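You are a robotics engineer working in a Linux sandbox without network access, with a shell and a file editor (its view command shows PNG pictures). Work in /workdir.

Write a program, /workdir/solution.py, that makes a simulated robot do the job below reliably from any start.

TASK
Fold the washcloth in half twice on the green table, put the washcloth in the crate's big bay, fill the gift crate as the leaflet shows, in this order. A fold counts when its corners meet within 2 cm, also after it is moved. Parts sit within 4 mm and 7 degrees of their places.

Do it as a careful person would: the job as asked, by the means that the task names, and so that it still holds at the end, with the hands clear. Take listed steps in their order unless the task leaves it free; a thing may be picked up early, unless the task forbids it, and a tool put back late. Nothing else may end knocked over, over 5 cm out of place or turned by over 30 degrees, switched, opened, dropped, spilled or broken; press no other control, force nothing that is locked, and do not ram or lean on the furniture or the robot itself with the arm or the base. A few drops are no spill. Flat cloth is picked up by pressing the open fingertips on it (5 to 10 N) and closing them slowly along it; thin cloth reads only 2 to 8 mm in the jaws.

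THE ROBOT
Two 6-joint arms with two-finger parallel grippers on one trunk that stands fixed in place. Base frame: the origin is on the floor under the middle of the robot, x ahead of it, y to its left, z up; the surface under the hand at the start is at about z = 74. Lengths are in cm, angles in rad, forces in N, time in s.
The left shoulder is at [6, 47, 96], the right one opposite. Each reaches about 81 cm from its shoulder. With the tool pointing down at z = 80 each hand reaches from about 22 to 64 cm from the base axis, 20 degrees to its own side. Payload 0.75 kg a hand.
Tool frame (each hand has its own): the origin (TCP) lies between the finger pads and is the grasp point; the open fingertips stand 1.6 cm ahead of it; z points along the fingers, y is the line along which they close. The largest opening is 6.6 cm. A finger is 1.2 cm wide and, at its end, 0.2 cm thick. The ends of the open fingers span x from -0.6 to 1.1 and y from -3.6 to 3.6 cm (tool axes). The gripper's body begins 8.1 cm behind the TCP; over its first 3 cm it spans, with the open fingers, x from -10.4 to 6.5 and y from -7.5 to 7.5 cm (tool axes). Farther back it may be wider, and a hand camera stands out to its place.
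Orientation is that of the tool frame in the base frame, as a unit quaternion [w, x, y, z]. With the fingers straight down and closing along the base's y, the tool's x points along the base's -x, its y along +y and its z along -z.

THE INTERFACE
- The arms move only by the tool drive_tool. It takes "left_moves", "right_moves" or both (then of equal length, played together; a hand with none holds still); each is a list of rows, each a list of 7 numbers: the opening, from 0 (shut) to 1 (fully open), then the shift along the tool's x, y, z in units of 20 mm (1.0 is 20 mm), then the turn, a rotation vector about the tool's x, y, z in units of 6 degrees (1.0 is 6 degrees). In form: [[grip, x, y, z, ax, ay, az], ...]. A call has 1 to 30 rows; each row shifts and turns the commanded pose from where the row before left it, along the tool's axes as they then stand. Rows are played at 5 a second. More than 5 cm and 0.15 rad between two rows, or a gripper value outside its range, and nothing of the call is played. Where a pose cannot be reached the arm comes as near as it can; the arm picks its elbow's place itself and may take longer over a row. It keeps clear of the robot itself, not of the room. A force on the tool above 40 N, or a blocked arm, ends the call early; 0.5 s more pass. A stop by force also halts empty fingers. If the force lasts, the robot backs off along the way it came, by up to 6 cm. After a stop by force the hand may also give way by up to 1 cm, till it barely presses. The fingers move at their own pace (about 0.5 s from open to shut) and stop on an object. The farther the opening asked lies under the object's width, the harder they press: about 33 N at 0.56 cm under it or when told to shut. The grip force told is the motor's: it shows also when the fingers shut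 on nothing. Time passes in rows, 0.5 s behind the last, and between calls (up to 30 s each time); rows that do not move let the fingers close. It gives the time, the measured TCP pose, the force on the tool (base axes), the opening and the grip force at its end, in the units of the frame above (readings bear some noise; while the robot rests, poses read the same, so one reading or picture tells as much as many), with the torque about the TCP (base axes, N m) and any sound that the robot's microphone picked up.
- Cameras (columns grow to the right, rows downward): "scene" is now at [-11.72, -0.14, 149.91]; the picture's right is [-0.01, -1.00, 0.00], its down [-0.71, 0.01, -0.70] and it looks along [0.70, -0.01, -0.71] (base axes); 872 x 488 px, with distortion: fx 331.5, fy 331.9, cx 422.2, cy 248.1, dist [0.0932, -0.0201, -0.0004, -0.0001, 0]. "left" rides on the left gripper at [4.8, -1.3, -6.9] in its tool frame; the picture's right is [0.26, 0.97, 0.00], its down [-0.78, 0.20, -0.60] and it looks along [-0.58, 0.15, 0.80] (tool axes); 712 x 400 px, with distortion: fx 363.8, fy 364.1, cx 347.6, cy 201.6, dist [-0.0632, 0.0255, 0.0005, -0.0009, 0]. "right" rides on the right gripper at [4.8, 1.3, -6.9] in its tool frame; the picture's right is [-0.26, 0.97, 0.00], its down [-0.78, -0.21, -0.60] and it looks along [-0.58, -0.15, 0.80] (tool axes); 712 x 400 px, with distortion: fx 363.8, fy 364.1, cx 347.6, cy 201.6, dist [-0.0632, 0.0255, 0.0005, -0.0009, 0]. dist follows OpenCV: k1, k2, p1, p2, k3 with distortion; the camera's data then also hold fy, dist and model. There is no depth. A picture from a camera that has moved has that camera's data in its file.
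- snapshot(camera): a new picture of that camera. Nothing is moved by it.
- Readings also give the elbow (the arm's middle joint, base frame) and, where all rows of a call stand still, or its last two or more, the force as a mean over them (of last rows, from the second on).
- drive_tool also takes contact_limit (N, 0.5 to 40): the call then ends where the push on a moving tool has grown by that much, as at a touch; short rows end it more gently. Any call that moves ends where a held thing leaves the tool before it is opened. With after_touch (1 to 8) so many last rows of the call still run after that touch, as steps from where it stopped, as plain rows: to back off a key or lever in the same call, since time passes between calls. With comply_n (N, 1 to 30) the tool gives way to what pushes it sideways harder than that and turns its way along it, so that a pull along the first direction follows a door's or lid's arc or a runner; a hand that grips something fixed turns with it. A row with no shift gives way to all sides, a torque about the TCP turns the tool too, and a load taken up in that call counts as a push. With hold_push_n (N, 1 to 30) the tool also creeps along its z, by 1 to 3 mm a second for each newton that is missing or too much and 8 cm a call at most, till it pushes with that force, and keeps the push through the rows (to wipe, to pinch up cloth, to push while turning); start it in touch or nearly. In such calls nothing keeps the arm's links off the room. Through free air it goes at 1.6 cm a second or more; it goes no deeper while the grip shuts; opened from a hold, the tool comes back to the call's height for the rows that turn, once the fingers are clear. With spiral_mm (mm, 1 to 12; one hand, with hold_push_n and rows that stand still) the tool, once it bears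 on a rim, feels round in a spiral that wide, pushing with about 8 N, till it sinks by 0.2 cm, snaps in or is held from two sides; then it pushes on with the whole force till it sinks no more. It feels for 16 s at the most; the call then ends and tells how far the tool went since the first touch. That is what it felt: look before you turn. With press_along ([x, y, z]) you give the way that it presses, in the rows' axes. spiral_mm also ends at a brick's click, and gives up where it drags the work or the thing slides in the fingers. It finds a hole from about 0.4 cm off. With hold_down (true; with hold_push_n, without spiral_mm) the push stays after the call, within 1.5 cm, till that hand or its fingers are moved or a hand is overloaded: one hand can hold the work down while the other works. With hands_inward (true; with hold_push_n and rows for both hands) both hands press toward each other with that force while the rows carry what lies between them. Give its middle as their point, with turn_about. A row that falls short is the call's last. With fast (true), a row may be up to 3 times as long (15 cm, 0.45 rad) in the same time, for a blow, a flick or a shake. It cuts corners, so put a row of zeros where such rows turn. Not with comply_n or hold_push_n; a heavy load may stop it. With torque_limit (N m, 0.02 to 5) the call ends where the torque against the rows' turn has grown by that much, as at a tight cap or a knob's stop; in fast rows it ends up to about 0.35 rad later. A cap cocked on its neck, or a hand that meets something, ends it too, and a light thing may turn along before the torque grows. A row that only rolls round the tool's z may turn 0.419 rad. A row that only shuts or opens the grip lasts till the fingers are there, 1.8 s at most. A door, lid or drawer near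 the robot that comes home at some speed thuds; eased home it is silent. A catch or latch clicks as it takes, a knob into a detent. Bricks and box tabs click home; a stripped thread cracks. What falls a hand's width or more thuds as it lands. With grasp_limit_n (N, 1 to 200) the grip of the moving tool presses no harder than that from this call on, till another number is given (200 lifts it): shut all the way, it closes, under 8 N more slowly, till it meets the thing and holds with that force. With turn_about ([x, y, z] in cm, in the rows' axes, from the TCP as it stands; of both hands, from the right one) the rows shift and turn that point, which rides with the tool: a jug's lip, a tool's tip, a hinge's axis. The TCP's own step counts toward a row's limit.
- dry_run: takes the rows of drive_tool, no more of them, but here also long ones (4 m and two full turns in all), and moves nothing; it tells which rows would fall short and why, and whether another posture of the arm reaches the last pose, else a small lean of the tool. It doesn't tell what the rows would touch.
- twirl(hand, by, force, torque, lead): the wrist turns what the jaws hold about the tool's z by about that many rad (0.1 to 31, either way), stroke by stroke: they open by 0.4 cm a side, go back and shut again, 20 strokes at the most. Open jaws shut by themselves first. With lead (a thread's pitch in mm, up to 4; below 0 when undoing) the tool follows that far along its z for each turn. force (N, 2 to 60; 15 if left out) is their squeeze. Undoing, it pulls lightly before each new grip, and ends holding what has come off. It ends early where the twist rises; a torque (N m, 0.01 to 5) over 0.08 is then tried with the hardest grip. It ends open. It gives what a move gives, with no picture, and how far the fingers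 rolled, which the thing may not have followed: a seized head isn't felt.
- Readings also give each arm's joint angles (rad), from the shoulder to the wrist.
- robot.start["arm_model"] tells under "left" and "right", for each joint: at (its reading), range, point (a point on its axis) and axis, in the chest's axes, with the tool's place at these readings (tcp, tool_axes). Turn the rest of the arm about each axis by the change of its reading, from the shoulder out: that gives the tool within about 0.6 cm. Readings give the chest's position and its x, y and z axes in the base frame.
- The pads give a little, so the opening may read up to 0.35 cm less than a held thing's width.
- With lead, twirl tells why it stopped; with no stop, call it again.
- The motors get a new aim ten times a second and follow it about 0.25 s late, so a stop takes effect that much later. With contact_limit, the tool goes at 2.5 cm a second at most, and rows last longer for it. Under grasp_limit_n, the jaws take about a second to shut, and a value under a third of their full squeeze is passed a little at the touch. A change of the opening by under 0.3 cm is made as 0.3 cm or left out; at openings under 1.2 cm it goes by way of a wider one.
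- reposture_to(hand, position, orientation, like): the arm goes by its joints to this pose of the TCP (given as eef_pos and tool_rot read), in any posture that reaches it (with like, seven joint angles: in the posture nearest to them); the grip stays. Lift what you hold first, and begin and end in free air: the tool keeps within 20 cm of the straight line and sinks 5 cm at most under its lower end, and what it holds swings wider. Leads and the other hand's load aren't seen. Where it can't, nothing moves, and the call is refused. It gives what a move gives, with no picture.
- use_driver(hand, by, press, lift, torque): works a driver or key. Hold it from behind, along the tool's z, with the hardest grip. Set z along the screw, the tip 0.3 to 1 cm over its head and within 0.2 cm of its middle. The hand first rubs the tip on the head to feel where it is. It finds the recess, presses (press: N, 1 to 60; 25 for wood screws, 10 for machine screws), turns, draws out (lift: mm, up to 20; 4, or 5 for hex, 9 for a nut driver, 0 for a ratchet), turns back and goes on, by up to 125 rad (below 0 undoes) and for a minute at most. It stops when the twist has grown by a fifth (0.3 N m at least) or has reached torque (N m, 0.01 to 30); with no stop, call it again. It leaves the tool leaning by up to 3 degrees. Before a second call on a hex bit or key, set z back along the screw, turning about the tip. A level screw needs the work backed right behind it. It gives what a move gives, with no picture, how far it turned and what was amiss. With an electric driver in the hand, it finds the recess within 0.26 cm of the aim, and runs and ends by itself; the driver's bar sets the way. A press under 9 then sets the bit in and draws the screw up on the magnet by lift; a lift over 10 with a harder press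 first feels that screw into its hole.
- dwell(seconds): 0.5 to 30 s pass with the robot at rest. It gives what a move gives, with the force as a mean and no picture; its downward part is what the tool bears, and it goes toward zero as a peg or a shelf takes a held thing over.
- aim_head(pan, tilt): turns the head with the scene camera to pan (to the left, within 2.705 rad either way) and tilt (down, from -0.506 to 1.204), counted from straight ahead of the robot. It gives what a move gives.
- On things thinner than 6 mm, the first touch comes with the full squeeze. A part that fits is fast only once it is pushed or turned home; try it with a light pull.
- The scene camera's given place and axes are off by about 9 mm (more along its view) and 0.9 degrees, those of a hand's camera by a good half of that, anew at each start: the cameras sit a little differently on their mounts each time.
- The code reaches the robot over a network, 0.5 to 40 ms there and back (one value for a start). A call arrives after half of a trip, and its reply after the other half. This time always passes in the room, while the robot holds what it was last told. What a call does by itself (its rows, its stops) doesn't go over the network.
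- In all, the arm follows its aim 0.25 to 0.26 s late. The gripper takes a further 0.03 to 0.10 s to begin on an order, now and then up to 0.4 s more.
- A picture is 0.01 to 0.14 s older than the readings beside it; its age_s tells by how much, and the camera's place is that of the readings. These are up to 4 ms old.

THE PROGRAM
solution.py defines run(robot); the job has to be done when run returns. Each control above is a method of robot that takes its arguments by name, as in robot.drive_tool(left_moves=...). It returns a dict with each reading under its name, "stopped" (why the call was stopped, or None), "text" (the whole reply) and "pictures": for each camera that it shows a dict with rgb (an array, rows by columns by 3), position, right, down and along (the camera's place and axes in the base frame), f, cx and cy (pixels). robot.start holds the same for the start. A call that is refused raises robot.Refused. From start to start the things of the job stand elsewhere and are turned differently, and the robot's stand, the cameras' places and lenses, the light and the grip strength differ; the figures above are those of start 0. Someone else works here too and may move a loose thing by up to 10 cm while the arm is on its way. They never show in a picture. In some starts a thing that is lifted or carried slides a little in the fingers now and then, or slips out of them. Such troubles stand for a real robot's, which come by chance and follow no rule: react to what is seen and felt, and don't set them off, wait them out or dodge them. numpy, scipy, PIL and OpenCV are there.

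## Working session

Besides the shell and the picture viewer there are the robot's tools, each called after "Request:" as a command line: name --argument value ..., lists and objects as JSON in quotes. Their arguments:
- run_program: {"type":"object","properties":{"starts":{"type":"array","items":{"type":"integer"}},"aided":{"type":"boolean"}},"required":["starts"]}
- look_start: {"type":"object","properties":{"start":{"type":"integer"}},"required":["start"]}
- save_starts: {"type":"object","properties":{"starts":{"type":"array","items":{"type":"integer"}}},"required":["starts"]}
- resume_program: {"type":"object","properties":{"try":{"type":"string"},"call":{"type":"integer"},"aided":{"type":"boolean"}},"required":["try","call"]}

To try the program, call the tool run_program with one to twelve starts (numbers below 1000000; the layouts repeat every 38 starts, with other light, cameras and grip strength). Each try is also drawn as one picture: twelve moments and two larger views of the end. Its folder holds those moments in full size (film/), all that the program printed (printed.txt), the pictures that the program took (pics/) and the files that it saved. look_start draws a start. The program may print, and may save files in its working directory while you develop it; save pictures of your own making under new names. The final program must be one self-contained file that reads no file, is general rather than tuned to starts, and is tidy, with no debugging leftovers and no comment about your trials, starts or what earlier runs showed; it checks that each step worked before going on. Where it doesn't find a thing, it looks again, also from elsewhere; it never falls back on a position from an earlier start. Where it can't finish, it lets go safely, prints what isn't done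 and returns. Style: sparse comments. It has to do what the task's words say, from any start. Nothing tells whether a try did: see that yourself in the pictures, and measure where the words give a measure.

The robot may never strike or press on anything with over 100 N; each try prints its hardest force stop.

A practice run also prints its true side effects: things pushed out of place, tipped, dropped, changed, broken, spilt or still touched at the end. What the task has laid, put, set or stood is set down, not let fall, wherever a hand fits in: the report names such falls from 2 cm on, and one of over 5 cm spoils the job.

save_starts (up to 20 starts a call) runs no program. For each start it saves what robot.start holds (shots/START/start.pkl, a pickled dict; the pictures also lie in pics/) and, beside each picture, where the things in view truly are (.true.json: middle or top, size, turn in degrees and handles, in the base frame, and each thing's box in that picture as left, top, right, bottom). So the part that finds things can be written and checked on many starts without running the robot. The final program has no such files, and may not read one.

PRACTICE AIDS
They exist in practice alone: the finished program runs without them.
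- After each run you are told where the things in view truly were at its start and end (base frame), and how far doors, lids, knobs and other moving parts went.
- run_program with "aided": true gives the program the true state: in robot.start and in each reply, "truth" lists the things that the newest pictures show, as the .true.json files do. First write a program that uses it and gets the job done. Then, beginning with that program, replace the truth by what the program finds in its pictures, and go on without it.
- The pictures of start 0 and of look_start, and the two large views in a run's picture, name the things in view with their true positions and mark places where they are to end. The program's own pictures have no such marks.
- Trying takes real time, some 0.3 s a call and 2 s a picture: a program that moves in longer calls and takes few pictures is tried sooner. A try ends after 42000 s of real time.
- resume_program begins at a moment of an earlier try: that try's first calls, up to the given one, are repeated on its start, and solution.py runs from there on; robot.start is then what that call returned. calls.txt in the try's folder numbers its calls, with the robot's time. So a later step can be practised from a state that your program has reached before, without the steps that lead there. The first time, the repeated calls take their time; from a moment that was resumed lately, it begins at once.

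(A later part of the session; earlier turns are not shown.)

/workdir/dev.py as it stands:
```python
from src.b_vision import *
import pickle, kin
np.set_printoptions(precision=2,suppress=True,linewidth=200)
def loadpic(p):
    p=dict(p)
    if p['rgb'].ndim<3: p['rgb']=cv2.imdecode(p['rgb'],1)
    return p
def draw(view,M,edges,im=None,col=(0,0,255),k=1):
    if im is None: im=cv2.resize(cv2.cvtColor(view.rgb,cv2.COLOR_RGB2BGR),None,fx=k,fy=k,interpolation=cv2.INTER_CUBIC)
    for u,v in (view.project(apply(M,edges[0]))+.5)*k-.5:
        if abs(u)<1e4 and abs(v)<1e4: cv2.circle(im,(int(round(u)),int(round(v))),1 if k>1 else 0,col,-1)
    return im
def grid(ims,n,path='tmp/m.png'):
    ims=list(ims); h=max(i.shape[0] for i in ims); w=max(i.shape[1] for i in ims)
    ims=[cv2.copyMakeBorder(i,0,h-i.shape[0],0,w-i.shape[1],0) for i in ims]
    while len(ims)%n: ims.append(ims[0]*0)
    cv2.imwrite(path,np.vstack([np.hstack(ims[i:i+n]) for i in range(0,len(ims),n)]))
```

```bash
cd /workdir && cat src/f_cloth.py src/g_plates.py
```

```text
from src.e_setup import *


# The washcloth

SHEET = 29.6
SKEW = 28
STRIP = np.array([(x, y, z) for y in np.linspace(-15.4, 15.4, 22) for x in np.linspace(-2, 21, 17)
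                  for z in ((0.5,) if x < 14 else (1.2, 5))])


def sharp_corner(P, corner, inward):
    """Where the two edges that leave a corner of an outline meet."""
    lines = []
    for turn in (45, -45):
        d = rz(turn)[:2, :2] @ inward
        n = vec(-d[1], d[0])
        along, off, fit = (P - corner) @ d, (P - corner) @ n, vec(0, 0)
        for within in (1.5, 0.6, 0.25):
            m = (along > 1) & (along < 6) & (np.abs(off - np.polyval(fit, along)) < np.minimum(within, 0.8 * along))
            if m.sum() < 15 or np.ptp(along[m]) < 1.5:
                return corner
            fit = np.polyfit(along[m], off[m], 1)
        lines.append((n - fit[0] * d, fit[1]))
    return corner + np.linalg.solve([line[0] for line in lines], [line[1] for line in lines])


def squared(P):
    """The frame of the smallest rectangle round an outline, its x most nearly ahead, and the outline in it."""
    middle, _, _, yaw = rectangle(P)
    T = pose((*middle, TABLE), rexp(Z * ((yaw + np.pi / 4) % (np.pi / 2) - np.pi / 4)))
    return T, apply(inv(T), P)


def ends(Q, row, within=1.2):
    """The right and the left end of an outline along one of its rows; NaN where it does not show."""
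    y = Q[np.abs(Q[:, 0] - row) < within, 1]
    return [np.median(y[m]) if m.sum() > 3 else np.nan for m in (y < y.min(initial=99) + 0.8, y > y.max(initial=-99) - 0.8)]


def edge_pose(T, row, y, height, roll, lean):
    """Fingertips at a place of the frame T, closing along its y; a roll swings them that way."""
    return T @ tip_pose(vec(row, y, height), rx(roll) @ facing(0, lean))


def edge_pinch(T, row, edge, lean, opening, bunch, heights, rolls):
    """Poses for a pinch in which one finger pins the cloth while the other pushes its edge up against it."""
    return [edge_pose(T, row, edge - 0.55 + (opening + k * (opening - bunch)) / 2, np.interp(k, (0, 1), heights),
                      np.interp(k, (0, 1), rolls), lean) for k in np.linspace(0, 1, 11)]


def crease_pinch(T, row, edge, lean):
    return edge_pinch(T, row, edge, lean, 6.5, 1.6, (0.6, 0.8), (8, 12))


def fold_way(T, row, right, middle, lean):
    """Poses that carry the strip's right end from above its middle over to the left end."""
    stop = 2 * middle - right - 4.95
    return [edge_pose(T, row + 0.3, y, height, roll, lean)
            for y, height, roll in ((middle - 6, 9, 10), (middle, 9, 18), (stop - 3, 6, 27), (stop, 2.6, 30))]


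def followed(before, after):
    """How the left end of an outline has moved."""
    after = after[after[:, 1] > after[:, 1].max() - 9]
    M, tree = pose(Y * (after[:, 1].max() - before[:, 1].max())), cKDTree(before)
    for _ in range(40):
        gap, nearest = tree.query(apply(inv(M), after))
        near = gap <= np.percentile(gap, 90)
        P, Q = before[nearest[near]], after[near]
        C = (P - P.mean(0)).T @ (Q - Q.mean(0))
        R = rexp(Z * np.arctan2(C[0, 1] - C[1, 0], C[0, 0] + C[1, 1]))
        M = pose(Q.mean(0) - R @ P.mean(0), R)
    return M


def drape_way(arm, T, half, lean):
    """Poses that lay the hanging cloth down toward the robot; a flat descent keeps its edges from tucking in."""
    return [T @ tip_pose(vec(x, arm.side * half, height), ry(-tilt) @ facing(-90 * arm.side, lean))
            for x, height, tilt in ((18, 14.8, 15), (9.6, 11.8, 25), (0, 1.2, 30))]


class Folding(Setup):
    def outline(self, height, bare=False):
        """The cloth's outline in the scene camera's picture; with bare, only where the table shows beside it."""
        view = self.world.look()
        mask = cv2.morphologyEx(view.mask("cloth").astype(np.uint8), cv2.MORPH_OPEN, np.ones((3, 3)))
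        if mask.sum() < 300:
            return np.zeros((0, 3))
        warm = view.img[..., 0] + view.img[..., 1] - 2 * view.img[..., 2]
        level = (np.median(warm[mask > 0]) + np.median(warm[view.mask("table")])) / 2
        warm = np.where(cv2.dilate(mask, np.ones((5, 5))) > 0, warm, 0)
        warm = np.where(cv2.morphologyEx(mask, cv2.MORPH_CLOSE, np.ones((7, 7))) > 0, np.maximum(warm, level + 20), warm)
        uv = (blobs(cv2.resize(warm.astype(np.float32), None, fx=3, fy=3) > level, 0)[0] - 1) / 3
        if bare:
            uv = uv[view.sample(uv, cv2.blur(view.mask("table").astype(np.float32), (7, 7))) > 0.2]
        return on_plane(view, self.world.camera(view), uv, TABLE + height)

    def pinch(self, poses, outline, opening, bunch, push, least):
        """Presses the open fingertips on the cloth, closes them along it and lifts. Tells whether all hands hold."""
        body = self.body
        above = {arm: shifted(T[0], 3.2 * Z) for arm, T in poses.items()}
        for arm in poses:
            arm.opening = opening
        self.travel(above)
        body.settle(above, 0.2)
        now = self.outline(outline[0, 2] - TABLE, bare=True)
        if len(now) < 50 or np.median(cKDTree(outline).query(now)[0]) > 0.5:
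            return False
        stopped = self.sweep({arm: T[:1] for arm, T in poses.items()}, 0.8)
        stopped = stopped or body.play({arm: [arm.aim] * 4 for arm in poses}, hold_push_n=push)
        stopped = stopped or body.play({arm: [arm.joints(U) for U in T[1:] + T[-1:]] for arm, T in poses.items()},
                                       {arm: [*np.linspace(opening, bunch, 11)[1:], 0] for arm in poses},
                                       hold_push_n=push)
        body.note("pinch", stopped, [(untwist(inv(T[-1]) @ arm.tool())[:3], arm.width) for arm, T in poses.items()])
        if stopped or min(arm.width for arm in poses) < least:
            body.play({arm: [arm.aim] * 2 for arm in poses}, {arm: [opening] for arm in poses})
        stopped = self.sweep({arm: [shifted(T[-1], 3.5 * Z)] for arm, T in poses.items()}, 1.2) or stopped
        for arm in poses:
            body.anchor(arm)
        body.note("lifted", stopped, [arm.width for arm in poses])
        return not stopped and all(least <= arm.width < bunch + 1 for arm in poses)

    def strip_places(self):
        """Frames in which the cloth can be laid down as a strip and folded again, the roomiest first."""
        world, places = self.world, []
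        crate = world.place("crate")
        finger = np.array([(x, -18.7, 0) for x in (6, 10.5)])
        for yaw in range(-20, 21, 5):
            for x in np.arange(27.5, 44, 1.5):
                for y in crate[1, 3] + np.arange(33, 41, 0.4):
                    T = pose((x, y, TABLE), rz(yaw))
                    P = apply(T, STRIP)
                    if P[:, 0].min() > world.front + 1:
                        room = min(1.2, world.clearance(P, floor=False) + 0.3,
                                   apply(inv(crate) @ T, finger)[:, 1].min() - 17.0)
                        places.append((room - 0.015 * abs(yaw) - 0.03 * x - 0.02 * y, room, T))
        for _, room, T in sorted(places, key=lambda place: -place[0]):
            if room > -0.5 and self.second_plan(T, 6.8, -15.4, 0) is not None:
                yield T

    def second_plan(self, T, row, right, middle):
        """The pinch for the second fold, its lean, and the frame to which the strip is drawn to be within reach."""
        arm = self.right
        for least, lean in ((least, lean) for least in (0.2, -0.2) for lean in (5, 15, 25)):
            pinch = edge_pinch(T, row, right, lean, 5.4, 0.9, (0.3, 0.4), (4, 8))
            for pull in np.arange(0, 13, 1.5) if self.fits(arm, pinch[:1], 5.4, least=least) else ():
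                U = T @ pose(-pull * Y)
                way = fold_way(U, row, right, middle, lean)
                if self.fits(arm, [*way, shifted(way[-1], 5 * T[:3, 1])], 1) and self.fits(
                        arm, crease_pinch(U, row, middle + 1.5, max(lean, 12))[::10], 6.5):
                    return pinch, lean, U
        return None

    def drape_plan(self, T, corners):
        """For both hands: poses that pinch the cloth on its middle line, and those that lay it down."""
        pinches = {}
        for arm, (near, far) in ((self.left, corners[[0, 3]]), (self.right, corners[[1, 2]])):
            pinches[arm] = []
            for least, inset, lean in product((0.5, 0.1), (3.5, 4.5, 5.5), range(5, 30, 4)):
                p = vec(*(near + far) / 2 - (0.1, arm.side * inset), 0.25 + 0.88 * np.sin(np.radians(lean - 5)))
                pinch = [T @ tip_pose(p, facing(-90 * arm.side - SKEW * max(0, 1 - k / 9), lean)) for k in range(11)]
                if self.fits(arm, [pinch[0], pinch[-1]], 5, least=least) and arm.reaches(shifted(pinch[-1], 10 * Z)):
                    pinches[arm].append((pinch, SHEET / 2 - inset, lean))
        for strip in self.strip_places() if all(pinches.values()) else ():
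            plan = {}
            for arm in self.arms:
                for pinch, half, lean in pinches[arm][:12]:
                    way = drape_way(arm, strip, half, lean)
                    if self.fits(arm, way, 1):
                        plan[arm] = pinch, [shifted(pinch[-1], 10 * Z), *way]
                        break
            if len(plan) == 2:
                return plan
        raise Trouble("there is no room to fold the washcloth")

    def fold_first(self, outline):
        """Lifts the cloth by its middle line, so that the halves hang together, and lays it down.
        The fingers start askew: that shifts the halves by what the outer one loses in the second fold."""
        T, Q = squared(outline)
        Q = Q[:, :2]
        corners = np.array([sharp_corner(Q, Q[np.argmax(Q @ d)], -unit(vec(*d)))
                            for d in ((-1, 1), (-1, -1), (1, -1), (1, 1))])
        plan = self.drape_plan(T, corners)
        if self.pinch({arm: plan[arm][0] for arm in plan}, outline, 5.0, 0, 9, 0.15):
            if not self.sweep({arm: plan[arm][1][:2] for arm in plan}, 2.0):
                self.sweep({arm: plan[arm][1][2:] for arm in plan})
        self.body.play({arm: [arm.aim] * 3 + arm.line(shifted(arm.target(), 4 * Z), step=1.5) for arm in plan},
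                       {arm: [1, 1.8] for arm in plan})

    def fold_second(self, outline):
        """Carries the strip's right end over until the crease lies on the strip's middle."""
        arm = self.right
        T, Q = squared(outline)
        row = Q[:, 0].max() - 6.7
        (right, _), (_, left), middle = ends(Q, row), ends(Q, row - 3, 2.5), np.mean(ends(Q, row + 4))
        plan = self.second_plan(T, row, right, middle)
        if plan is None:
            raise Trouble("there is no room for the second fold")
        pinch, lean, drawn = plan
        if self.pinch({arm: pinch}, outline, 5.4, 0.9, 7, 0.53) and not self.sweep(
                {arm: fold_way(drawn, row, right, middle, lean)[:1]}):
            T = T @ followed(Q, apply(inv(T), self.outline(outline[0, 2] - TABLE, bare=True)))
            self.body.note("drawn", untwist(inv(drawn) @ T), row, right, middle, left)
            stopped = self.sweep({arm: fold_way(T, row, right, middle, lean)[1:]})
            for _ in range(0 if stopped else 2):
                Q = apply(inv(T), self.outline(1.2, bare=True))
                crease, end = ends(Q[Q[:, 1] < middle + 4], row + 0.5, 2)[0], ends(Q, row - 3, 2.5)[1]
                short = 2 * (middle + np.nan_to_num(end - left) - crease)
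                self.body.note("crease", crease, middle, end - left, short)
                goal = shifted(arm.target(), min(short, 2.5) * T[:3, 1])
                if not short > 0.6 or not arm.reaches(goal @ pose((0, 2.2, 0))):
                    break
                self.sweep({arm: [goal]}, 0.6)
        self.release(arm, 5.0, 1)

    def release(self, arm, opening, side):
        """Opens while the finger that lies on the cloth stays where it is, and draws back."""
        T, widths = arm.target(), np.linspace(min(arm.width, opening), opening, 5)
        path = [arm.joints(T @ pose(Y * side * (width - widths[0]) / 2)) for width in widths[1:]]
        path += arm.line(arm.tool(path[-1]) @ pose(-7 * Z), start=path[-1])
        self.body.play({arm: path}, {arm: widths[1:]})

    def stow(self, outline):
        """Takes the folded cloth by its last crease and draws it over the crate's rim into the big bay."""
        arm, crate = self.right, self.world.place("crate")
        T, Q = squared(outline)
        for lean in (5, 12, 19, 26):
            pinch = crease_pinch(T, 0, ends(Q, 0)[0], lean)
            way = [edge_pose(crate, 0.7, y, height, roll, lean) for y, height, roll in
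                   ((22, 7.3, 10), (14.1, 7.3, 5), (8.5, 4.3, 5), (3.0, 2.1, 8))]
            if self.fits(arm, [pinch[0], pinch[-1], shifted(pinch[-1], 3.5 * Z)], 6.5) and self.fits(arm, way, 1.5):
                break
        else:
            raise Trouble("the folded washcloth is out of reach")
        if self.pinch({arm: pinch}, outline, 6.5, 1.6, 7, 0.7):
            self.sweep({arm: way})
        self.release(arm, 3.5, -1)

    def pack_cloth(self):
        """Does to the cloth whatever its shape shows to be next."""
        folds = 0
        for _ in range(10):
            self.survey()
            outline = self.outline((0.3, 0.8, 1.3)[folds])
            if not len(outline):
                raise Trouble("the washcloth was not found")
            T, Q = squared(outline)
            size = np.ptp(Q[:, :2], axis=0)
            self.body.note("cloth", T[:2, 3], size)
            if folds == 2 and (np.abs(apply(inv(self.world.place("crate")), T[:3, 3])[:2] - (0, 6.7)) < 4).all():
                return
            halved = size < 0.65 * SHEET
            folds = int(halved.sum())
            if (size < np.where(halved, 0.42, 0.85) * SHEET).any() or (halved[1] and not halved[0]):
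                raise Trouble("the washcloth lies crumpled")
            (self.fold_first, self.fold_second, self.stow)[folds](outline)
        raise Trouble("the washcloth could not be picked up")
from src.f_cloth import *


# The dividers and the card

GRIPS = {kind: [pose((x, 0, z), facing(180, lean)) for x, z, lean in grips] for kind, grips in (
    ("long", ((-7.9, 3.5, -40), (0.9, 3.9, 12))), ("short", ((-5.0, 3.5, -40), (3.3, 3.9, 12))),
    ("card", ((-2.2, 3.3, -45), (1.6, 5.4, 20))))}
SEATS = (pose((0, -10.1, 0.6), rz(180)), pose((3.25, -10.1, 0.6), rz(-90)), pose((-3.25, -10.1, 0.6), rz(-90)),
         pose((-10.35, 6.03, 1.2), rz(-90)))
SHAPES = {kind: Shape(boxes, step=0.25) for kind, boxes in PLATES.items()}
CLAMPED = (0.2, 0.05, 0.25, 0.008, 0.02, 0.008)
SEATED = (0.15, 0.1, 0.3, 0.01, 0.02, 0.005)


def clamped(grip):
    """A plate's pose in the hand once the pads have squared it."""
    R = rexp(np.cross(grip[:3, 1], Y * np.sign(grip[1, 1]))) @ grip[:3, :3]
    return pose(grip[:3, 3] * (1, 0, 1), R)


def entry(kind):
    """Poses of a plate relative to its seat: one corner goes in first and bears on that end of the slot."""
    if kind == "card":
        steps = ((-0.25, -0.4, 4.8, 12), (-0.25, -0.4, 3.25, 12), (-0.25, 0.2, 3.25, 12), (-0.25, 0.2, 2.2, 12),
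                 (0.1, 0.2, 2.1, 12), (0.2, 0.2, 2.1, 0), (0, 0.08, 1.6, 0), (0, 0.03, 0.45, 0))
    else:
        tilt = 6 if kind == "long" else 9
        steps = ((-0.25, 0, 5.8, tilt), (-0.25, 0, 3.9, tilt), (0.15, 0, 3.8, tilt), (0.22, 0, 3.8, 0), (0, 0, 3.3, 0),
                 (0, 0, -0.1, 0))
    half = PLATES[kind][0][1]
    return [pose((half + x, y, z), ry(tilt)) @ pose(-half * X) for x, y, z, tilt in steps]


class Fitting(Folding):
    def draw_plate(self, index):
        """The left hand takes a plate out of the rack by one end, leaving room for the right hand."""
        body, world, arm = self.body, self.world, self.left
        kind, slot = SLOTS[index]
        for _ in range(3):
            grips = [slot @ pose(R=rz(yaw)) @ GRIPS[kind][0] for yaw in (0, 180)]
            world.shapes["rack"] = rack_shape(SLOTS[index + 1:])
            grips = [G for least in (0.5, 0.1) for G in grips for T in [world.place("rack") @ G]
                     if self.fits(arm, [T, T @ pose(-6 * Z), shifted(T, 3 * Z)], 2.4, least=least)]
            world.shapes["rack"] = rack_shape(SLOTS[index:])
            if not grips:
                raise Trouble("the rack is out of reach")
            arm.opening, planned = 4.5, world.place("rack") @ grips[0]
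            self.travel({arm: planned @ pose(-6 * Z)})
            if not world.observe(world.look(arm), "rack"):
                self.survey()
            elif np.linalg.norm((world.place("rack") @ grips[0] - planned)[:3, 3]) < 1:
                break
        else:
            raise Trouble("the rack does not stay in sight")
        T, arm.opening = world.place("rack") @ grips[0], 2.2
        body.go(arm, T @ pose(-3 * Z), T, step=1.0)
        body.settle({arm: T}, 0.15, 2)
        body.grip(arm, 0, 3)
        body.note("left grip", untwist(inv(T) @ arm.tool()), arm.width)
        world.hold(arm, SHAPES[kind], clamped(inv(arm.tool()) @ T @ inv(GRIPS[kind][0])), CLAMPED)
        world.shapes["rack"] = rack_shape(SLOTS[index + 1:])
        out = arm.line(shifted(T, 1.5 * Z), step=0.5)
        body.play({arm: out + arm.line(shifted(T, 5 * Z), start=out[-1], step=2.0)})
        body.note("drawn", arm.width)

    def hand_over(self, kind):
        body, world, left, right = self.body, self.world, self.left, self.right
        grip = GRIPS[kind][1]
        meeting = pose((34, 0, 80), rz(-90)) @ pose(-grip[0, 3] * X)
        right.opening = 4.5
        self.travel({left: meeting @ inv(world.in_hand()), right: meeting @ grip @ pose(-6 * Z)}, last=right)
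        if not any([world.observe(world.look(arm), "held", 0.45) for arm in (None, right)]):
            return False
        T, right.opening = world.place("held") @ grip, 2.2
        stopped = body.go(right, T @ pose(-3 * Z), T, step=1.0)
        body.settle({right: T}, 0.15, 2)
        body.grip(right, 0, 3)
        body.note("right grip", stopped, untwist(inv(T) @ right.tool()), right.width, self.truth())
        world.hold(right, SHAPES[kind], clamped(inv(right.tool()) @ world.place("held")), CLAMPED)
        away = left.line(left.target() @ pose(-7 * Z), step=2.0)
        body.play({left: [left.aim] * 2 + away}, {left: [2.4]})
        return True

    def off_seat(self, seat):
        """How far the held or standing plate is from its seat, at the worst of its points."""
        P = self.world.shapes["held"].P
        return np.linalg.norm(apply(inv(self.world.place("crate") @ seat) @ self.world.place("held"), P) - P, axis=1).max()

    def watch(self, *views):
        """Takes in what pictures show of the crate and the plate. Tells whether both were found."""
        found = [[self.world.observe(view, name, 0.45) for name in ("crate", "held")] for view in views]
        return np.any(found, 0).all()

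    def insert(self, kind, seat):
        body, world, arm = self.body, self.world, self.right

        def poses():
            return [world.place("crate") @ seat @ T @ inv(world.in_hand()) for T in entry(kind)]

        for _ in range(3):
            above = shifted(poses()[0], 1.0 * Z)
            self.travel({arm: above, self.left: PARK["left"]})
            if not self.watch(world.look(), world.look(arm)):
                return False
            body.note("hover", self.truth())
            way = poses()
            body.go(arm, way[0], step=0.5)
            body.settle({arm: way[0]}, 0.1)
            stopped = body.play({arm: arm.line(*way[1:-1], step=0.35, turn=0.03)})
            body.note("entry", stopped, untwist(inv(way[-2]) @ arm.tool()), arm.force)
            stopped = stopped or body.play({arm: arm.line(way[-1], step=0.4)}, contact_limit=18)
            found = self.watch(world.look(arm), world.look())
            body.note("seat", stopped, found, untwist(inv(way[-1]) @ arm.tool()), arm.force, self.off_seat(seat), self.truth())
            if self.off_seat(seat) < 0.9:
                break
            body.go(arm, shifted(arm.target(), (above[2, 3] - arm.target()[2, 3]) * Z), step=0.7)
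        else:
            raise Trouble(f"the {kind} plate does not go in")
        world.hold(None, SHAPES[kind], world.place("crate") @ seat, SEATED)
        body.play({arm: [arm.aim] * 2 + arm.line(arm.target() @ pose(-7 * Z), step=1.5)}, {arm: [1.4] * 5 + [OPEN]})
        found = self.watch(world.look(arm))
        body.note("seated", found, self.off_seat(seat), self.truth())
        world.drop()
        world.shapes["crate"] = Shape(world.shapes["crate"].boxes + boxes_at(seat, PLATES[kind]))
        return True

    def pack_plate(self, index):
        kind = SLOTS[index][0]
        self.draw_plate(index)
        if not self.hand_over(kind) or not self.insert(kind, SEATS[index]):
            raise Trouble(f"the {kind} plate was lost")
```

```bash
cd /workdir && cat src/h_jars.py src/i_job.py full.py kit.py spy.py m25.py res.sh lg.sh
```

```text
from src.g_plates import *


# The jars and bottles

CELLS = {paint: vec(x, y, 0.6) for paint, (x, y) in zip(JARS, product((6.5, 0, -6.5), (-6.84, -13.36)))}
STANDING = (0.6, 0.6, 0.03, 1e-3, 1e-3, 1e-3)
GRASPED = (0.25, 0.1, 0.3, 0.006, 0.012, 1e-3)
AJAR = 6.0


def jar_grasps(paint):
    """Poses of the hand in a jar's frame, from upright to leaning; the last hold by the fingertips, to reach far."""
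    top = JARS[paint].tubes[0][2]
    return [pose(Z * (top - drop), facing(0, lean)) @ pose((-0.2, 0, -depth)) for leans, drop, depth in
            ((range(0, 43, 6), 1.3 if top > 7 else 1.0, 0.5), (range(45, 64, 3), 1.0, 0.8)) for lean in leans]


def jar_way(T):
    return T, T @ pose(-2 * Z), T @ pose(-7 * Z), shifted(T, 2 * Z), shifted(T, 5.5 * Z)


class Packing(Fitting):
    def roomiest(self, frames, grasp, width, without, spare):
        """Of a jar's frames, each with a cost, the one that leaves the hand most room; and that room."""
        arm, best = self.right, (-9.0, -9.0, None)
        for cost, frame in sorted(frames, key=lambda entry: entry[0]):
            poses = jar_way(frame @ grasp)
            if 1.5 - cost > best[0] and all(arm.reaches(T, spare) for T in poses):
                room = min(1.5, *(self.room(arm, arm.joints(T), width, without, False) for T in poses))
                if room - cost > best[0]:
                    best = room - cost, room, frame
        return best[1:]

    def at_spot(self, spot, grasp, without, spare):
        frames = [(0.004 * abs(turn), pose(spot, rz(bearing(self.right, spot) + turn))) for turn in range(-90, 91, 15)]
        return self.roomiest(frames, grasp, OPEN, without, spare)

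    def at_cell(self, paint, grasp):
        """The fingers have room toward a cell's corners."""
        frames = [(0.002 * abs(turn), self.world.place("crate") @ pose(CELLS[paint], rz(turn)))
                  for turn in (45, -45, 135, -135)]
        return self.roomiest(frames, grasp, AJAR, (paint,), 0.1)

    def takes(self, paint, spot, without=()):
        for grasp in jar_grasps(paint):
            room, frame = self.at_spot(spot, grasp, (paint, *without), 0.03 if grasp[2, 2] < -0.72 else -0.05)
            if room > 0.6:
                yield grasp, frame

    def into_cell(self, paint, spot):
        for grasp, frame in self.takes(paint, spot):
            room, goal = self.at_cell(paint, grasp)
            if room > 0.05:
                return paint, grasp, frame, goal
        return None

    def aside(self, paint, keep_clear=np.zeros((0, 3))):
        """A move to the nearest free spot from which the jar can go into its cell."""
        world, here = self.world, self.world.jars[paint]
        grasp, frame = next(self.takes(paint, here), (None, None))
        if grasp is None:
            return None
        spots = table_spots(world.front + 6, 68, world.right_end + 6, 5, 3)
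        spots = spots[np.linalg.norm((spots - shoulder("right"))[:, :2], axis=1) < 62]
        for spot in spots[np.argsort(np.linalg.norm(spots - here, axis=1))]:
            if JARS[paint].distance(keep_clear - spot).min(initial=9) > 3 and world.clearance(
                    spot + Z * [[2], [6]], 2.6, (paint,), False) > 2.5:
                room, goal = self.at_spot(spot, grasp, (paint,), 0.1)
                if room > 1 and self.into_cell(paint, spot):
                    return paint, grasp, frame, goal
        return None

    def clearing(self, paint, others, keep_clear=np.zeros((0, 3))):
        """A move of one of the jars that keep the hand from this one."""
        arm, jars = self.right, self.world.jars
        others = [other for other in others if other != paint]
        grasp, frame = next(self.takes(paint, jars[paint], others), (None, None))
        if grasp is None or not others:
            return None
        hand = np.vstack([arm.hull(arm.joints(T), OPEN)[0] for T in jar_way(frame @ grasp)])
        other = min(others, key=lambda other: JARS[other].distance(hand - jars[other]).min())
        keep_clear = np.vstack([keep_clear, hand])
        return self.aside(other, keep_clear) or self.clearing(other, others, keep_clear)

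    def next_move(self, paint):
        move = self.into_cell(paint, self.world.jars[paint]) or self.aside(paint) or self.clearing(paint, self.world.jars)
        if move is None:
            raise Trouble(f"the {paint} jar is out of reach")
        return move

    def holds_jar(self, paint):
        return abs(self.right.width - 2 * JARS[paint].tubes[0][0] + 0.15) < 0.45

    def let_jar_go(self, opening):
        arm = self.right
        away = arm.line(arm.target() @ pose(-3.5 * Z), arm.target() @ pose(-7 * Z), step=1.8)
        self.body.play({arm: [arm.aim] * 3 + away}, {arm: [opening] * 6 + [OPEN]})

    def grab_jar(self, paint, grasp, opening):
        """Closes the hand on the jar that stands before it. Tells whether it holds."""
        body, world, arm = self.body, self.world, self.right
        T, arm.opening = world.place("held") @ grasp, opening
        body.go(arm, T @ pose(-3.3 * Z), step=1.5)
        body.settle({arm: T @ pose(-3.3 * Z)}, 0.2, 2)
        stopped = body.go(arm, T, step=0.8)
        body.note("at jar", stopped, untwist(inv(T) @ arm.tool()), arm.force)
        if not stopped and np.linalg.norm((T - arm.tool())[:3, 3]) < 0.9:
            body.settle({arm: T}, 0.3, 1)
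            body.grip(arm, 0, 2)
        body.note("jar grip", untwist(inv(T) @ arm.tool()), arm.width)
        if not self.holds_jar(paint):
            self.let_jar_go(opening)
            return False
        world.hold(arm, JARS[paint], clamped(inv(arm.tool()) @ world.place("held")), GRASPED)
        return True

    def stand_jar(self, paint, goal, opening):
        """Brings the held jar just over its goal, sets it down and lets go."""
        body, world, arm = self.body, self.world, self.right
        T = goal @ inv(world.in_hand())
        stopped = body.play({arm: arm.line(shifted(T, 0.5 * Z), step=0.5)}, contact_limit=18)
        body.note("low", stopped, untwist(inv(T) @ arm.tool()), arm.force)
        if arm.tool()[2, 3] > T[2, 3] + 2:
            return False
        body.settle({arm: shifted(T, 0.5 * Z)}, 0.12, 3)
        stopped = body.play({arm: arm.line(shifted(T, -0.15 * Z), step=0.25)}, contact_limit=18)
        body.note("down", stopped, untwist(inv(T) @ arm.tool()), arm.force, self.truth())
        world.hold(None, JARS[paint], goal, STANDING)
        self.let_jar_go(opening)
        return True

    def move_jar(self, paint, grasp, frame, goal):
        body, world, arm = self.body, self.world, self.right
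        seat, arm.opening = inv(world.place("crate")) @ goal, OPEN
        self.travel({arm: frame @ grasp @ pose(-7 * Z)})
        del world.jars[paint]
        world.hold(None, JARS[paint], frame, STANDING)
        if not world.observe(world.look(arm), "held") or not self.grab_jar(paint, grasp, OPEN):
            world.jars[paint] = frame[:3, 3]
            return
        body.go(arm, shifted(arm.target(), 1.5 * Z), shifted(arm.target(), 5 * Z), step=1.2)
        body.note("lifted", arm.width, self.truth())
        in_crate = seat[2, 3] > 0.3
        self.travel({arm: shifted(goal @ inv(world.in_hand()), (6.5 if in_crate else 3) * Z)})
        if not self.holds_jar(paint):
            raise Trouble(f"the {paint} jar has slipped out")
        view = world.look(arm)
        world.observe(view, "held")
        if not in_crate:
            world.jars[paint] = goal[:3, 3]
            self.stand_jar(paint, goal, OPEN)
            return
        world.observe(view, "crate", 0.45)
        above = world.place("crate") @ shifted(seat, 5.3 * Z) @ inv(world.in_hand())
        body.go(arm, above, step=0.6)
        body.settle({arm: above}, 0.15, 2)
        body.note("hover", self.truth())
        if not self.stand_jar(paint, world.place("crate") @ seat, AJAR):
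            raise Trouble(f"the {paint} jar does not go into its cell")
        for _ in range(3):
            view = world.look(arm)
            world.observe(view, "crate", 0.45)
            world.observe(view, "held")
            world.packed[paint] = (inv(world.place("crate")) @ world.place("held"))[:3, 3]
            miss = (world.packed[paint] - CELLS[paint])[:2]
            body.note("placed", miss, self.truth())
            if np.linalg.norm(miss) < 0.27:
                return
            del world.packed[paint]
            if self.grab_jar(paint, grasp, AJAR):
                self.stand_jar(paint, world.place("crate") @ seat, AJAR)
        world.packed[paint] = CELLS[paint]

    def pack_jar(self, paint):
        for _ in range(8):
            if paint in self.survey():
                raise Trouble(f"the {paint} jar was not found")
            self.move_jar(*self.next_move(paint))
            self.world.drop()
            if paint in self.world.packed:
                return
        raise Trouble(f"the {paint} jar could not be picked up")
from src.h_jars import *


# The job

class Job(Packing):
    def steps(self):
        plates = [(name, self.pack_plate, index) for index, name in enumerate(
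            ("the long divider", "the first short divider", "the second short divider", "the gift card"))]
        jars = [(f"the {paint} jar", self.pack_jar, paint) for paint in JARS]
        return [("finding things", self.prepare), ("the washcloth", self.pack_cloth), *plates[:3], *jars, plates[3],
                ("clearing the hands", self.park)]

    def let_go(self):
        """Lowers whatever a hand holds until it rests, opens the hand and parks it."""
        for arm in self.arms:
            try:
                if arm.opening == 0 and arm.width > 0.04:
                    T = arm.target()
                    self.body.play({arm: arm.line(shifted(T, (TABLE + 1.6 - T[2, 3]) * Z), step=0.5)}, contact_limit=12)
                self.world.drop()
                self.body.grip(arm, min(OPEN, arm.width + 1.2))
                self.body.go(arm, arm.target() @ pose(-6 * Z), step=1.5)
                self.park(arm)
            except (Trouble, self.body.robot.Refused):
                continue


def run(robot):
    job = Job(robot)
    steps = job.steps()
    for done, (_, step, *arguments) in enumerate(steps):
        try:
            step(*arguments)
        except (Trouble, robot.Refused) as trouble:
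            job.let_go()
            print(f"Stopped: {trouble}. Not done: {', '.join(name for name, *_ in steps[done:])}.")
            return
Setup.fresh=False
def tc(job,tag):
    t=job.body.robot.truth.get('washcloth',[{}])[0]; C=np.array(t.get('own_corners',np.zeros((4,3))))
    D=C[:,None]-C; note('CORNERS',tag,C.ravel(),'xy',np.linalg.norm(D[...,:2],axis=2)[np.triu_indices(4,1)],'3d',np.linalg.norm(D,axis=2).max())
def traced(job):
    for name in ('fold_first','fold_second','stow'):
        def wrap(f,name=name):
            def g(*a):
                tc(job,'before '+name); checkpoint(job,'pre_'+name); f(*a)
            return g
        setattr(job,name,wrap(getattr(job,name)))
def do_steps(job,first=0,skip=(),last=99):
    traced(job)
    for k,(name,step,*a) in enumerate(job.steps()):
        if k<first or k in skip or k>last: continue
        try: step(*a)
        except (Trouble,job.body.robot.Refused) as e:
            note('TROUBLE',name,e); print('TROUBLE',name,e); checkpoint(job,f'trouble{k}'); job.let_go()
            if k in (0,2,3,4): return
        if k==1: tc(job,'end')
        note('DONE',name,job.body.robot.last['time']); checkpoint(job,f's{k}')
KIND={'long':'long divider','short':'short divider','card':'gift card'}
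def truth_of(job):
    """held thing relative to the crate: truth minus estimate"""
    tr=job.body.robot.truth; w=job.world
    if not tr or w.grip is None: return ''
    if job.fresh: w.look()
    S=w.shapes['held']; P=inv(w.place('crate'))@w.place('held'); e=apply(P,S.middle)
    b=tr["crate's big bay"][0]; R=rz(b['yaw']+90); c=np.array(b['top'])-R@(0,6.7,.6)
    t=min((t for n in (*KIND.values(),*NAMES) for t in tr.get(n,[])),key=lambda t:np.linalg.norm(t['centre']-c-e))
    return 'true',(t['centre']-c)@R,'est',e,'yaw',t['yaw'],round(float(np.degrees(np.arctan2(P[1,0],P[0,0]))),1),'tilt',t.get('tilt'),round(float(np.degrees(np.arccos(min(1,P[2,2])))),1),'crate',c[:2]
NAMES=('bath oil bottle','bath foam bottle','bath salt jar','body scrub jar','body butter jar','clay mask jar')
Setup.truth=truth_of; Setup.fresh=True
import pickle, time, traceback, os
np.set_printoptions(precision=2, suppress=True, linewidth=220)
LOG = open('log.txt', 'w'); TIMES = open('times.txt', 'w')
def fmt(w):
    if isinstance(w, (float, np.floating)): return f'{w:.2f}'
    if isinstance(w, np.ndarray): return np.array2string(w, precision=2).replace('\n', '')
    if isinstance(w, (list, tuple)): return '(' + ' '.join(map(fmt, w)) + ')'
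    return str(w)
class Spy:
    def __init__(s, robot): s.r, s.start, s.Refused, s.n, s.last, s.truth = robot, robot.start, robot.Refused, 0, robot.start, {}; s.keep(robot.start)
    def keep(s, r):
        t = r.get('truth')
        if t:
            new = {}
            for x in (t['things'] if isinstance(t, dict) else t): new.setdefault(x['name'], []).append(x)
            s.truth.update(new)
    def __getattr__(s, name):
        def f(**k):
            s.n += 1; t0 = time.time()
            try: r = getattr(s.r, name)(**k)
            except s.Refused as e:
                note('REFUSED', name, e); raise
            s.keep(r); TIMES.write(f"{s.n} {name} {r.get('time', 0):.1f} {time.time() - t0:.1f} {time.time() % 1e4:.0f}\n"); TIMES.flush()
            if 'time' in r: s.last = r
            if r.get('stopped'): note('STOPPED', name, r['stopped'])
            return r
        return f
SPY = [None]
def note(*w):
    LOG.write(f'{SPY[0].n:03d} ' + ' '.join(map(fmt, w)) + '\n'); LOG.flush()
Body.note = lambda self, *w: note(*w)
def checkpoint(job, tag):
    r = job.body.robot; job.body.robot = None
    pickle.dump(job.__dict__, open(f'cp_{tag}.pkl', 'wb')) if False else pickle.dump(dump(job), open(f'cp_{tag}.pkl', 'wb'))
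    job.body.robot = r; note('CHECKPOINT', tag, 'call', r.n)
def dump(job):
    import copy
    plain = lambda o: {k: v for k, v in o.__dict__.items() if is_plain(v)}
    return dict(job=plain(job), world=plain(job.world), body=plain(job.body), arms=[plain(a) for a in job.arms], holder=job.world.holder and job.world.holder.name, shapes={k:(v.boxes,v.tubes,v.step) for k,v in job.world.shapes.items()})
def is_plain(v):
    if isinstance(v, dict): return all(is_plain(k) and is_plain(x) for k, x in v.items())
    if isinstance(v, (list, tuple, set)): return all(map(is_plain, v))
    return v is None or isinstance(v, (np.ndarray, np.generic, str, int, float, bool))
def restore(job, path, call):
    d = pickle.loads(path); d['body'].pop('robot', None)
    if len(d['world']['x'])==48: d['world']['x']=np.r_[d['world']['x'],np.zeros(6)]; d['world']['cov']=np.pad(d['world']['cov'],(0,6)); d['world']['tones']=d['body'].pop('tones')
    for k,v in d.get('shapes',{}).items(): job.world.shapes[k]=Shape(*v)
    job.__dict__.update(d['job']); job.world.__dict__.update(d['world']); job.body.__dict__.update(d['body'])
    for a, x in zip(job.arms, d['arms']):
        a.__dict__.update(x); a.error = job.world.x[PARTS[a.name]]
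    job.world.holder=getattr(job,d['holder']) if d.get('holder') else None
    job.body.robot.n = call
def guarded(f):
    def run(robot):
        SPY[0] = Spy(robot)
        try: f(SPY[0])
        except Exception:
            LOG.write(traceback.format_exc()); LOG.flush(); print(traceback.format_exc()[-300:])
    return run
@guarded
def run(robot):
    do_steps(Job(robot))
#!/bin/bash
# res.sh RUN tag : embeds a checkpoint in tmp/res.py
python3 - $1 $2 <<'PY'
import sys,glob,base64,re
d=sorted(glob.glob('runs/'+sys.argv[1]+'*'))[0]
n=re.findall(r'CHECKPOINT '+sys.argv[2]+r' call (\d+)',open(d+'/log.txt').read())[-1]
b=base64.b64encode(open(f'{d}/cp_{sys.argv[2]}.pkl','rb').read()).decode()
open('tmp/res.py','w').write(f'''BLOB = "{b}"
def resumed(robot, cls):
    import base64
    job = cls.__new__(cls); keep = robot.start
    if 'left_joint angles' not in keep: robot.start = robot.dwell(seconds=0.5)
    job.__init__(robot); restore(job, base64.b64decode(BLOB), {n} + robot.n)
    return job
''')
print('resume',d,'call',n)
PY
#!/bin/bash
# lg.sh RUN [pattern]: short view of logs
for f in runs/$1*/log.txt; do echo "== $f"; grep -E "${2:-TROUBLE|STOPPED|REFUSED|CORNERS|DONE|wide|placed|seated|Error|line [0-9]}" $f | cut -c1-${3:-170}; done
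```

```bash
cd /workdir && ls runs/ && ls runs/037*/ && ls runs/037*/pics | grep -v json | tr '\n' ' ' && sed -n 1,200p runs/037*/log.txt | grep -v -E "^[0-9]+ (jar|fit|observe)" | cut -c1-260 | head -40; cat pics.py
```

```text
002_start1
004_start0
005_start17
006_start0
007_start0
007_start2
007_start5
008_start0
008_start5
009_start35
010_start35
011_start35
012_start5
013_start5
014_start5
015_start5
016_start5
017_start5
018_start5
019_start5
020_start5
021_start5
022_start5
023_start5
024_start5
025_start5
026_start5
027_start5
028_start5
029_start5
030_start5
031_start0
032_start0
033_start0
034_start0
035_start0
036_start0
037_start1
calls.txt
cp_pre_fold_first.pkl
cp_pre_fold_second.pkl
cp_pre_stow.pkl
cp_s0.pkl
cp_s1.pkl
cp_s10.pkl
cp_s11.pkl
cp_s12.pkl
cp_s2.pkl
cp_s3.pkl
cp_s4.pkl
cp_s5.pkl
cp_s6.pkl
cp_s7.pkl
cp_s8.pkl
cp_s9.pkl
cp_trouble7.pkl
film
film.png
log.txt
pics
printed.txt
solution.py
times.txt
000_left.png 000_right.png 000_scene.png 006_left.png 007_right.png 008_scene.png 010_left.png 011_right.png 014_left.png 015_right.png 018_left.png 019_right.png 023_left.png 025_scene.png 026_scene.png 033_scene.png 047_scene.png 048_scene.png 051_scene.png 059_scene.png 061_scene.png 063_scene.png 067_scene.png 068_scene.png 073_scene.png 084_scene.png 085_scene.png 087_left.png 096_scene.png 097_right.png 103_scene.png 104_right.png 113_right.png 114_scene.png 116_right.png 118_left.png 126_scene.png 127_right.png 134_scene.png 135_right.png 144_right.png 145_scene.png 147_right.png 149_left.png 157_scene.png 158_right.png 166_scene.png 167_right.png 173_right.png 174_scene.png 178_scene.png 179_right.png 186_right.png 187_scene.png 189_right.png 191_scene.png 193_right.png 203_right.png 211_right.png 214_scene.png 216_right.png 224_right.png 235_right.png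 237_scene.png 239_right.png 246_scene.png 248_right.png 256_right.png 265_scene.png 267_right.png 283_scene.png 285_right.png 293_right.png 304_right.png 306_scene.png 308_right.png 316_right.png 327_right.png 329_scene.png 331_right.png 339_right.png 349_right.png 351_left.png 356_scene.png 357_right.png 363_scene.png 364_right.png 370_right.png 371_scene.png 374_scene.png 375_right.png 380_right.png 381_scene.png 383_right.png 012 wide 0.66 0.35 (0.67 0.50)
015 wide 0.73 0.25 (0.73 0.20)
019 DONE finding things 27.80
019 CHECKPOINT s0 call 19
022 cloth [42.13  5.21] [30.62 29.59]
022 CORNERS before fold_first [27.4 20.  74.3 27.2 -9.4 74.3 56.5 -9.3 74.4 57.2 19.6 74.3] xy [29.4  41.3  29.8  29.3  41.73 28.91] 3d 41.73
022 CHECKPOINT pre_fold_first call 22
031 pinch None (([-0.82  0.63 -0.05] 0.46) ([-0.53 -0.43 -0.13] 0.44))
034 lifted None (0.44 0.44)
040 cloth [39.21  6.36] [15.77 31.59]
040 CORNERS before fold_second [45.6 20.3 74.3 45.2 -9.3 74.4 46.1 -8.1 74.8 46.1 21.6 74.8] xy [29.6  28.4   1.39  1.5  30.91 29.7 ] 3d 30.92
040 CHECKPOINT pre_fold_second call 40
046 pinch None (([-0.89  0.18 -0.1 ] 0.80))
048 lifted None (0.65)
050 drawn [ 0.11  2.5   0.    0.    0.   -0.05] 1.18 -15.68 0.00 15.09
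052 crease -0.24 0.00 0.18 0.85
054 crease 0.60 0.00 0.96 0.74
058 cloth [40.05  6.58] [16.27 15.53]
058 CORNERS before stow [46.6 13.1 74.3 45.9 13.  76.2 46.8 13.7 75.5 47.1 14.3 74.8] xy [0.71 0.63 1.3  1.14 1.77 0.67] 3d 2.26
058 CHECKPOINT pre_stow call 58
065 pinch None (([-0.46  0.68 -0.06] 1.23))
067 lifted None (1.14)
072 cloth [ 39.38 -22.19] [16.39 16.6 ]
072 CORNERS end [ 46.3 -14.7  75.   44.6 -17.   76.7  46.2 -16.2  76.1  46.7 -16.1  75.5] xy [2.86 1.5  1.46 1.79 2.28 0.51] 3d 3.33
072 DONE the washcloth 115.90
072 CHECKPOINT s1 call 72
078 left grip [-0.02  0.08  0.04 -0.    0.   -0.  ] 0.21
079 drawn 0.21
082 wide 0.71 0.60 (0.71 2.02)
084 right grip None [ 0.01 -0.07 -0.03  0.   -0.    0.  ] 0.21 (true [-3.9 31.6  7. ] est [-3.83 31.56  6.83] yaw -90.00 -89.90 tilt 1 0.70 crate [ 38.3 -30. ])
088 wide 0.69 1.82 (0.71 0.71)
088 hover (true [ -0.1 -10.4  10.8] est [ -0.02 -10.38  10.79] yaw 180.00 -180.00 tilt 7 6.60 crate [ 38.3 -30. ])
094 entry None [-0.15 -0.04 -0.    0.    0.   -0.  ] [-3.7 -0.4  1.4]
097 wide 0.74 0.17 (0.79 0.12)
097 wide 0.48 0.25 (0.51 0.15)
097 seat None True [-0.15 -0.01 -0.06 -0.01 -0.   -0.  ] [-0.5 -1.1  1.6] 0.12 (true [  0.  -10.1   2.8] est [  0.11 -10.11   2.69] yaw -180.00 -179.90 tilt 0 0.30 crate [ 38.4 -30. ])
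099 wide 0.66 0.28 (0.67 0.23)
099 seated True 0.18 (true [  0.  -10.1   2.7] est [ -0.04 -10.15   2.59] yaw -180.00 -180.00 tilt 0 0.30 crate [ 38.4 -30. ])
099 DONE the long divider 154.10
099 CHECKPOINT s2 call 99
import sys,glob,cv2
from dev import grid
# pics.py run cols scale names...
run=sorted(glob.glob('runs/'+sys.argv[1]+'*'))[0]; n=int(sys.argv[2]); k=float(sys.argv[3])
fs=[]
for a in sys.argv[4:] or ['']:
    crop=None
    if ':' in a: a,c=a.split(':'); crop=list(map(int,c.split(',')))
    for f in sorted(glob.glob(f'{run}/{a}.png' if '/' in a else f'{run}/pics/*{a}*.png')): fs.append((f,crop))
ims=[]
for f,c in fs:
    im=cv2.imread(f)
    if c: im=im[c[1]:c[3],c[0]:c[2]]
    im=cv2.resize(im,None,fx=k,fy=k,interpolation=cv2.INTER_AREA if k<1 else cv2.INTER_CUBIC)
    cv2.putText(im,f.split('/')[-1][:-4],(3,14),0,.45,(0,0,255),1); ims.append(im)
grid(ims,n); print(len(ims))
```

```bash
cd /workdir && python3 pics.py 037 3 3 059_scene:330,180,560,380 061_scene:330,180,560,380 063_scene:330,180,560,380 067_scene:330,180,560,380 068_scene:330,180,560,380 073_scene:400,180,630,380; sed -n 55,75p runs/037*/calls.txt | cut -c1-200; grep -E "CORNERS|pinch|lifted|crease|cloth" runs/031*/log.txt runs/030*/log.txt | cut -c1-240
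```

```text
6
55 86.7 s drive_tool
56 91.3 s drive_tool
57 91.3 s snapshot
58 91.6 s snapshot
59 96.1 s drive_tool
60 96.9 s drive_tool
61 97.6 s drive_tool
62 97.6 s snapshot
63 99.3 s drive_tool
64 100.6 s drive_tool
65 103.8 s drive_tool
66 105.0 s drive_tool
67 105.7 s reposture_to
68 111.3 s drive_tool
69 113.7 s drive_tool
70 115.9 s drive_tool
71 115.9 s snapshot
72 116.2 s snapshot
73 119.5 s drive_tool
74 119.5 s snapshot
75 121.3 s drive_tool
runs/031_start0/log.txt:022 cloth [49.37  6.76] [30.7  29.39]
runs/031_start0/log.txt:030 pinch None (([-0.51  0.81  0.01] 0.42) ([-0.77 -0.49  0.29] 0.39))
runs/031_start0/log.txt:033 lifted None (0.39 0.39)
runs/031_start0/log.txt:040 cloth [38.97  5.99] [15.8  31.42]
runs/031_start0/log.txt:049 pinch None (([-0.42  0.14  0.1 ] 0.73))
runs/031_start0/log.txt:051 lifted None (0.62)
runs/031_start0/log.txt:055 crease -0.23 -0.22 0.03 0.37
runs/031_start0/log.txt:057 crease 0.06 -0.22 0.28 0.30
runs/031_start0/log.txt:059 crease 0.40 -0.22 0.62 0.31
runs/031_start0/log.txt:065 cloth [39.53  7.78] [16.39 15.61]
runs/031_start0/log.txt:074 pinch None (([-0.84  0.71  0.25] 1.46))
runs/031_start0/log.txt:076 lifted None (1.30)
runs/031_start0/log.txt:082 cloth [ 37.42 -22.14] [19.5  15.69]
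runs/031_start0/log.txt:    traced(job); job.pack_cloth(); checkpoint(job,'cloth')
runs/031_start0/log.txt:  File "solution.py", line 1256, in pack_cloth
runs/031_start0/log.txt:    raise Trouble("the washcloth lies crumpled")
runs/031_start0/log.txt:<run_path>.Trouble: the washcloth lies crumpled
runs/030_start5/log.txt:057 crease [38.7   0.01  0.  ]
```

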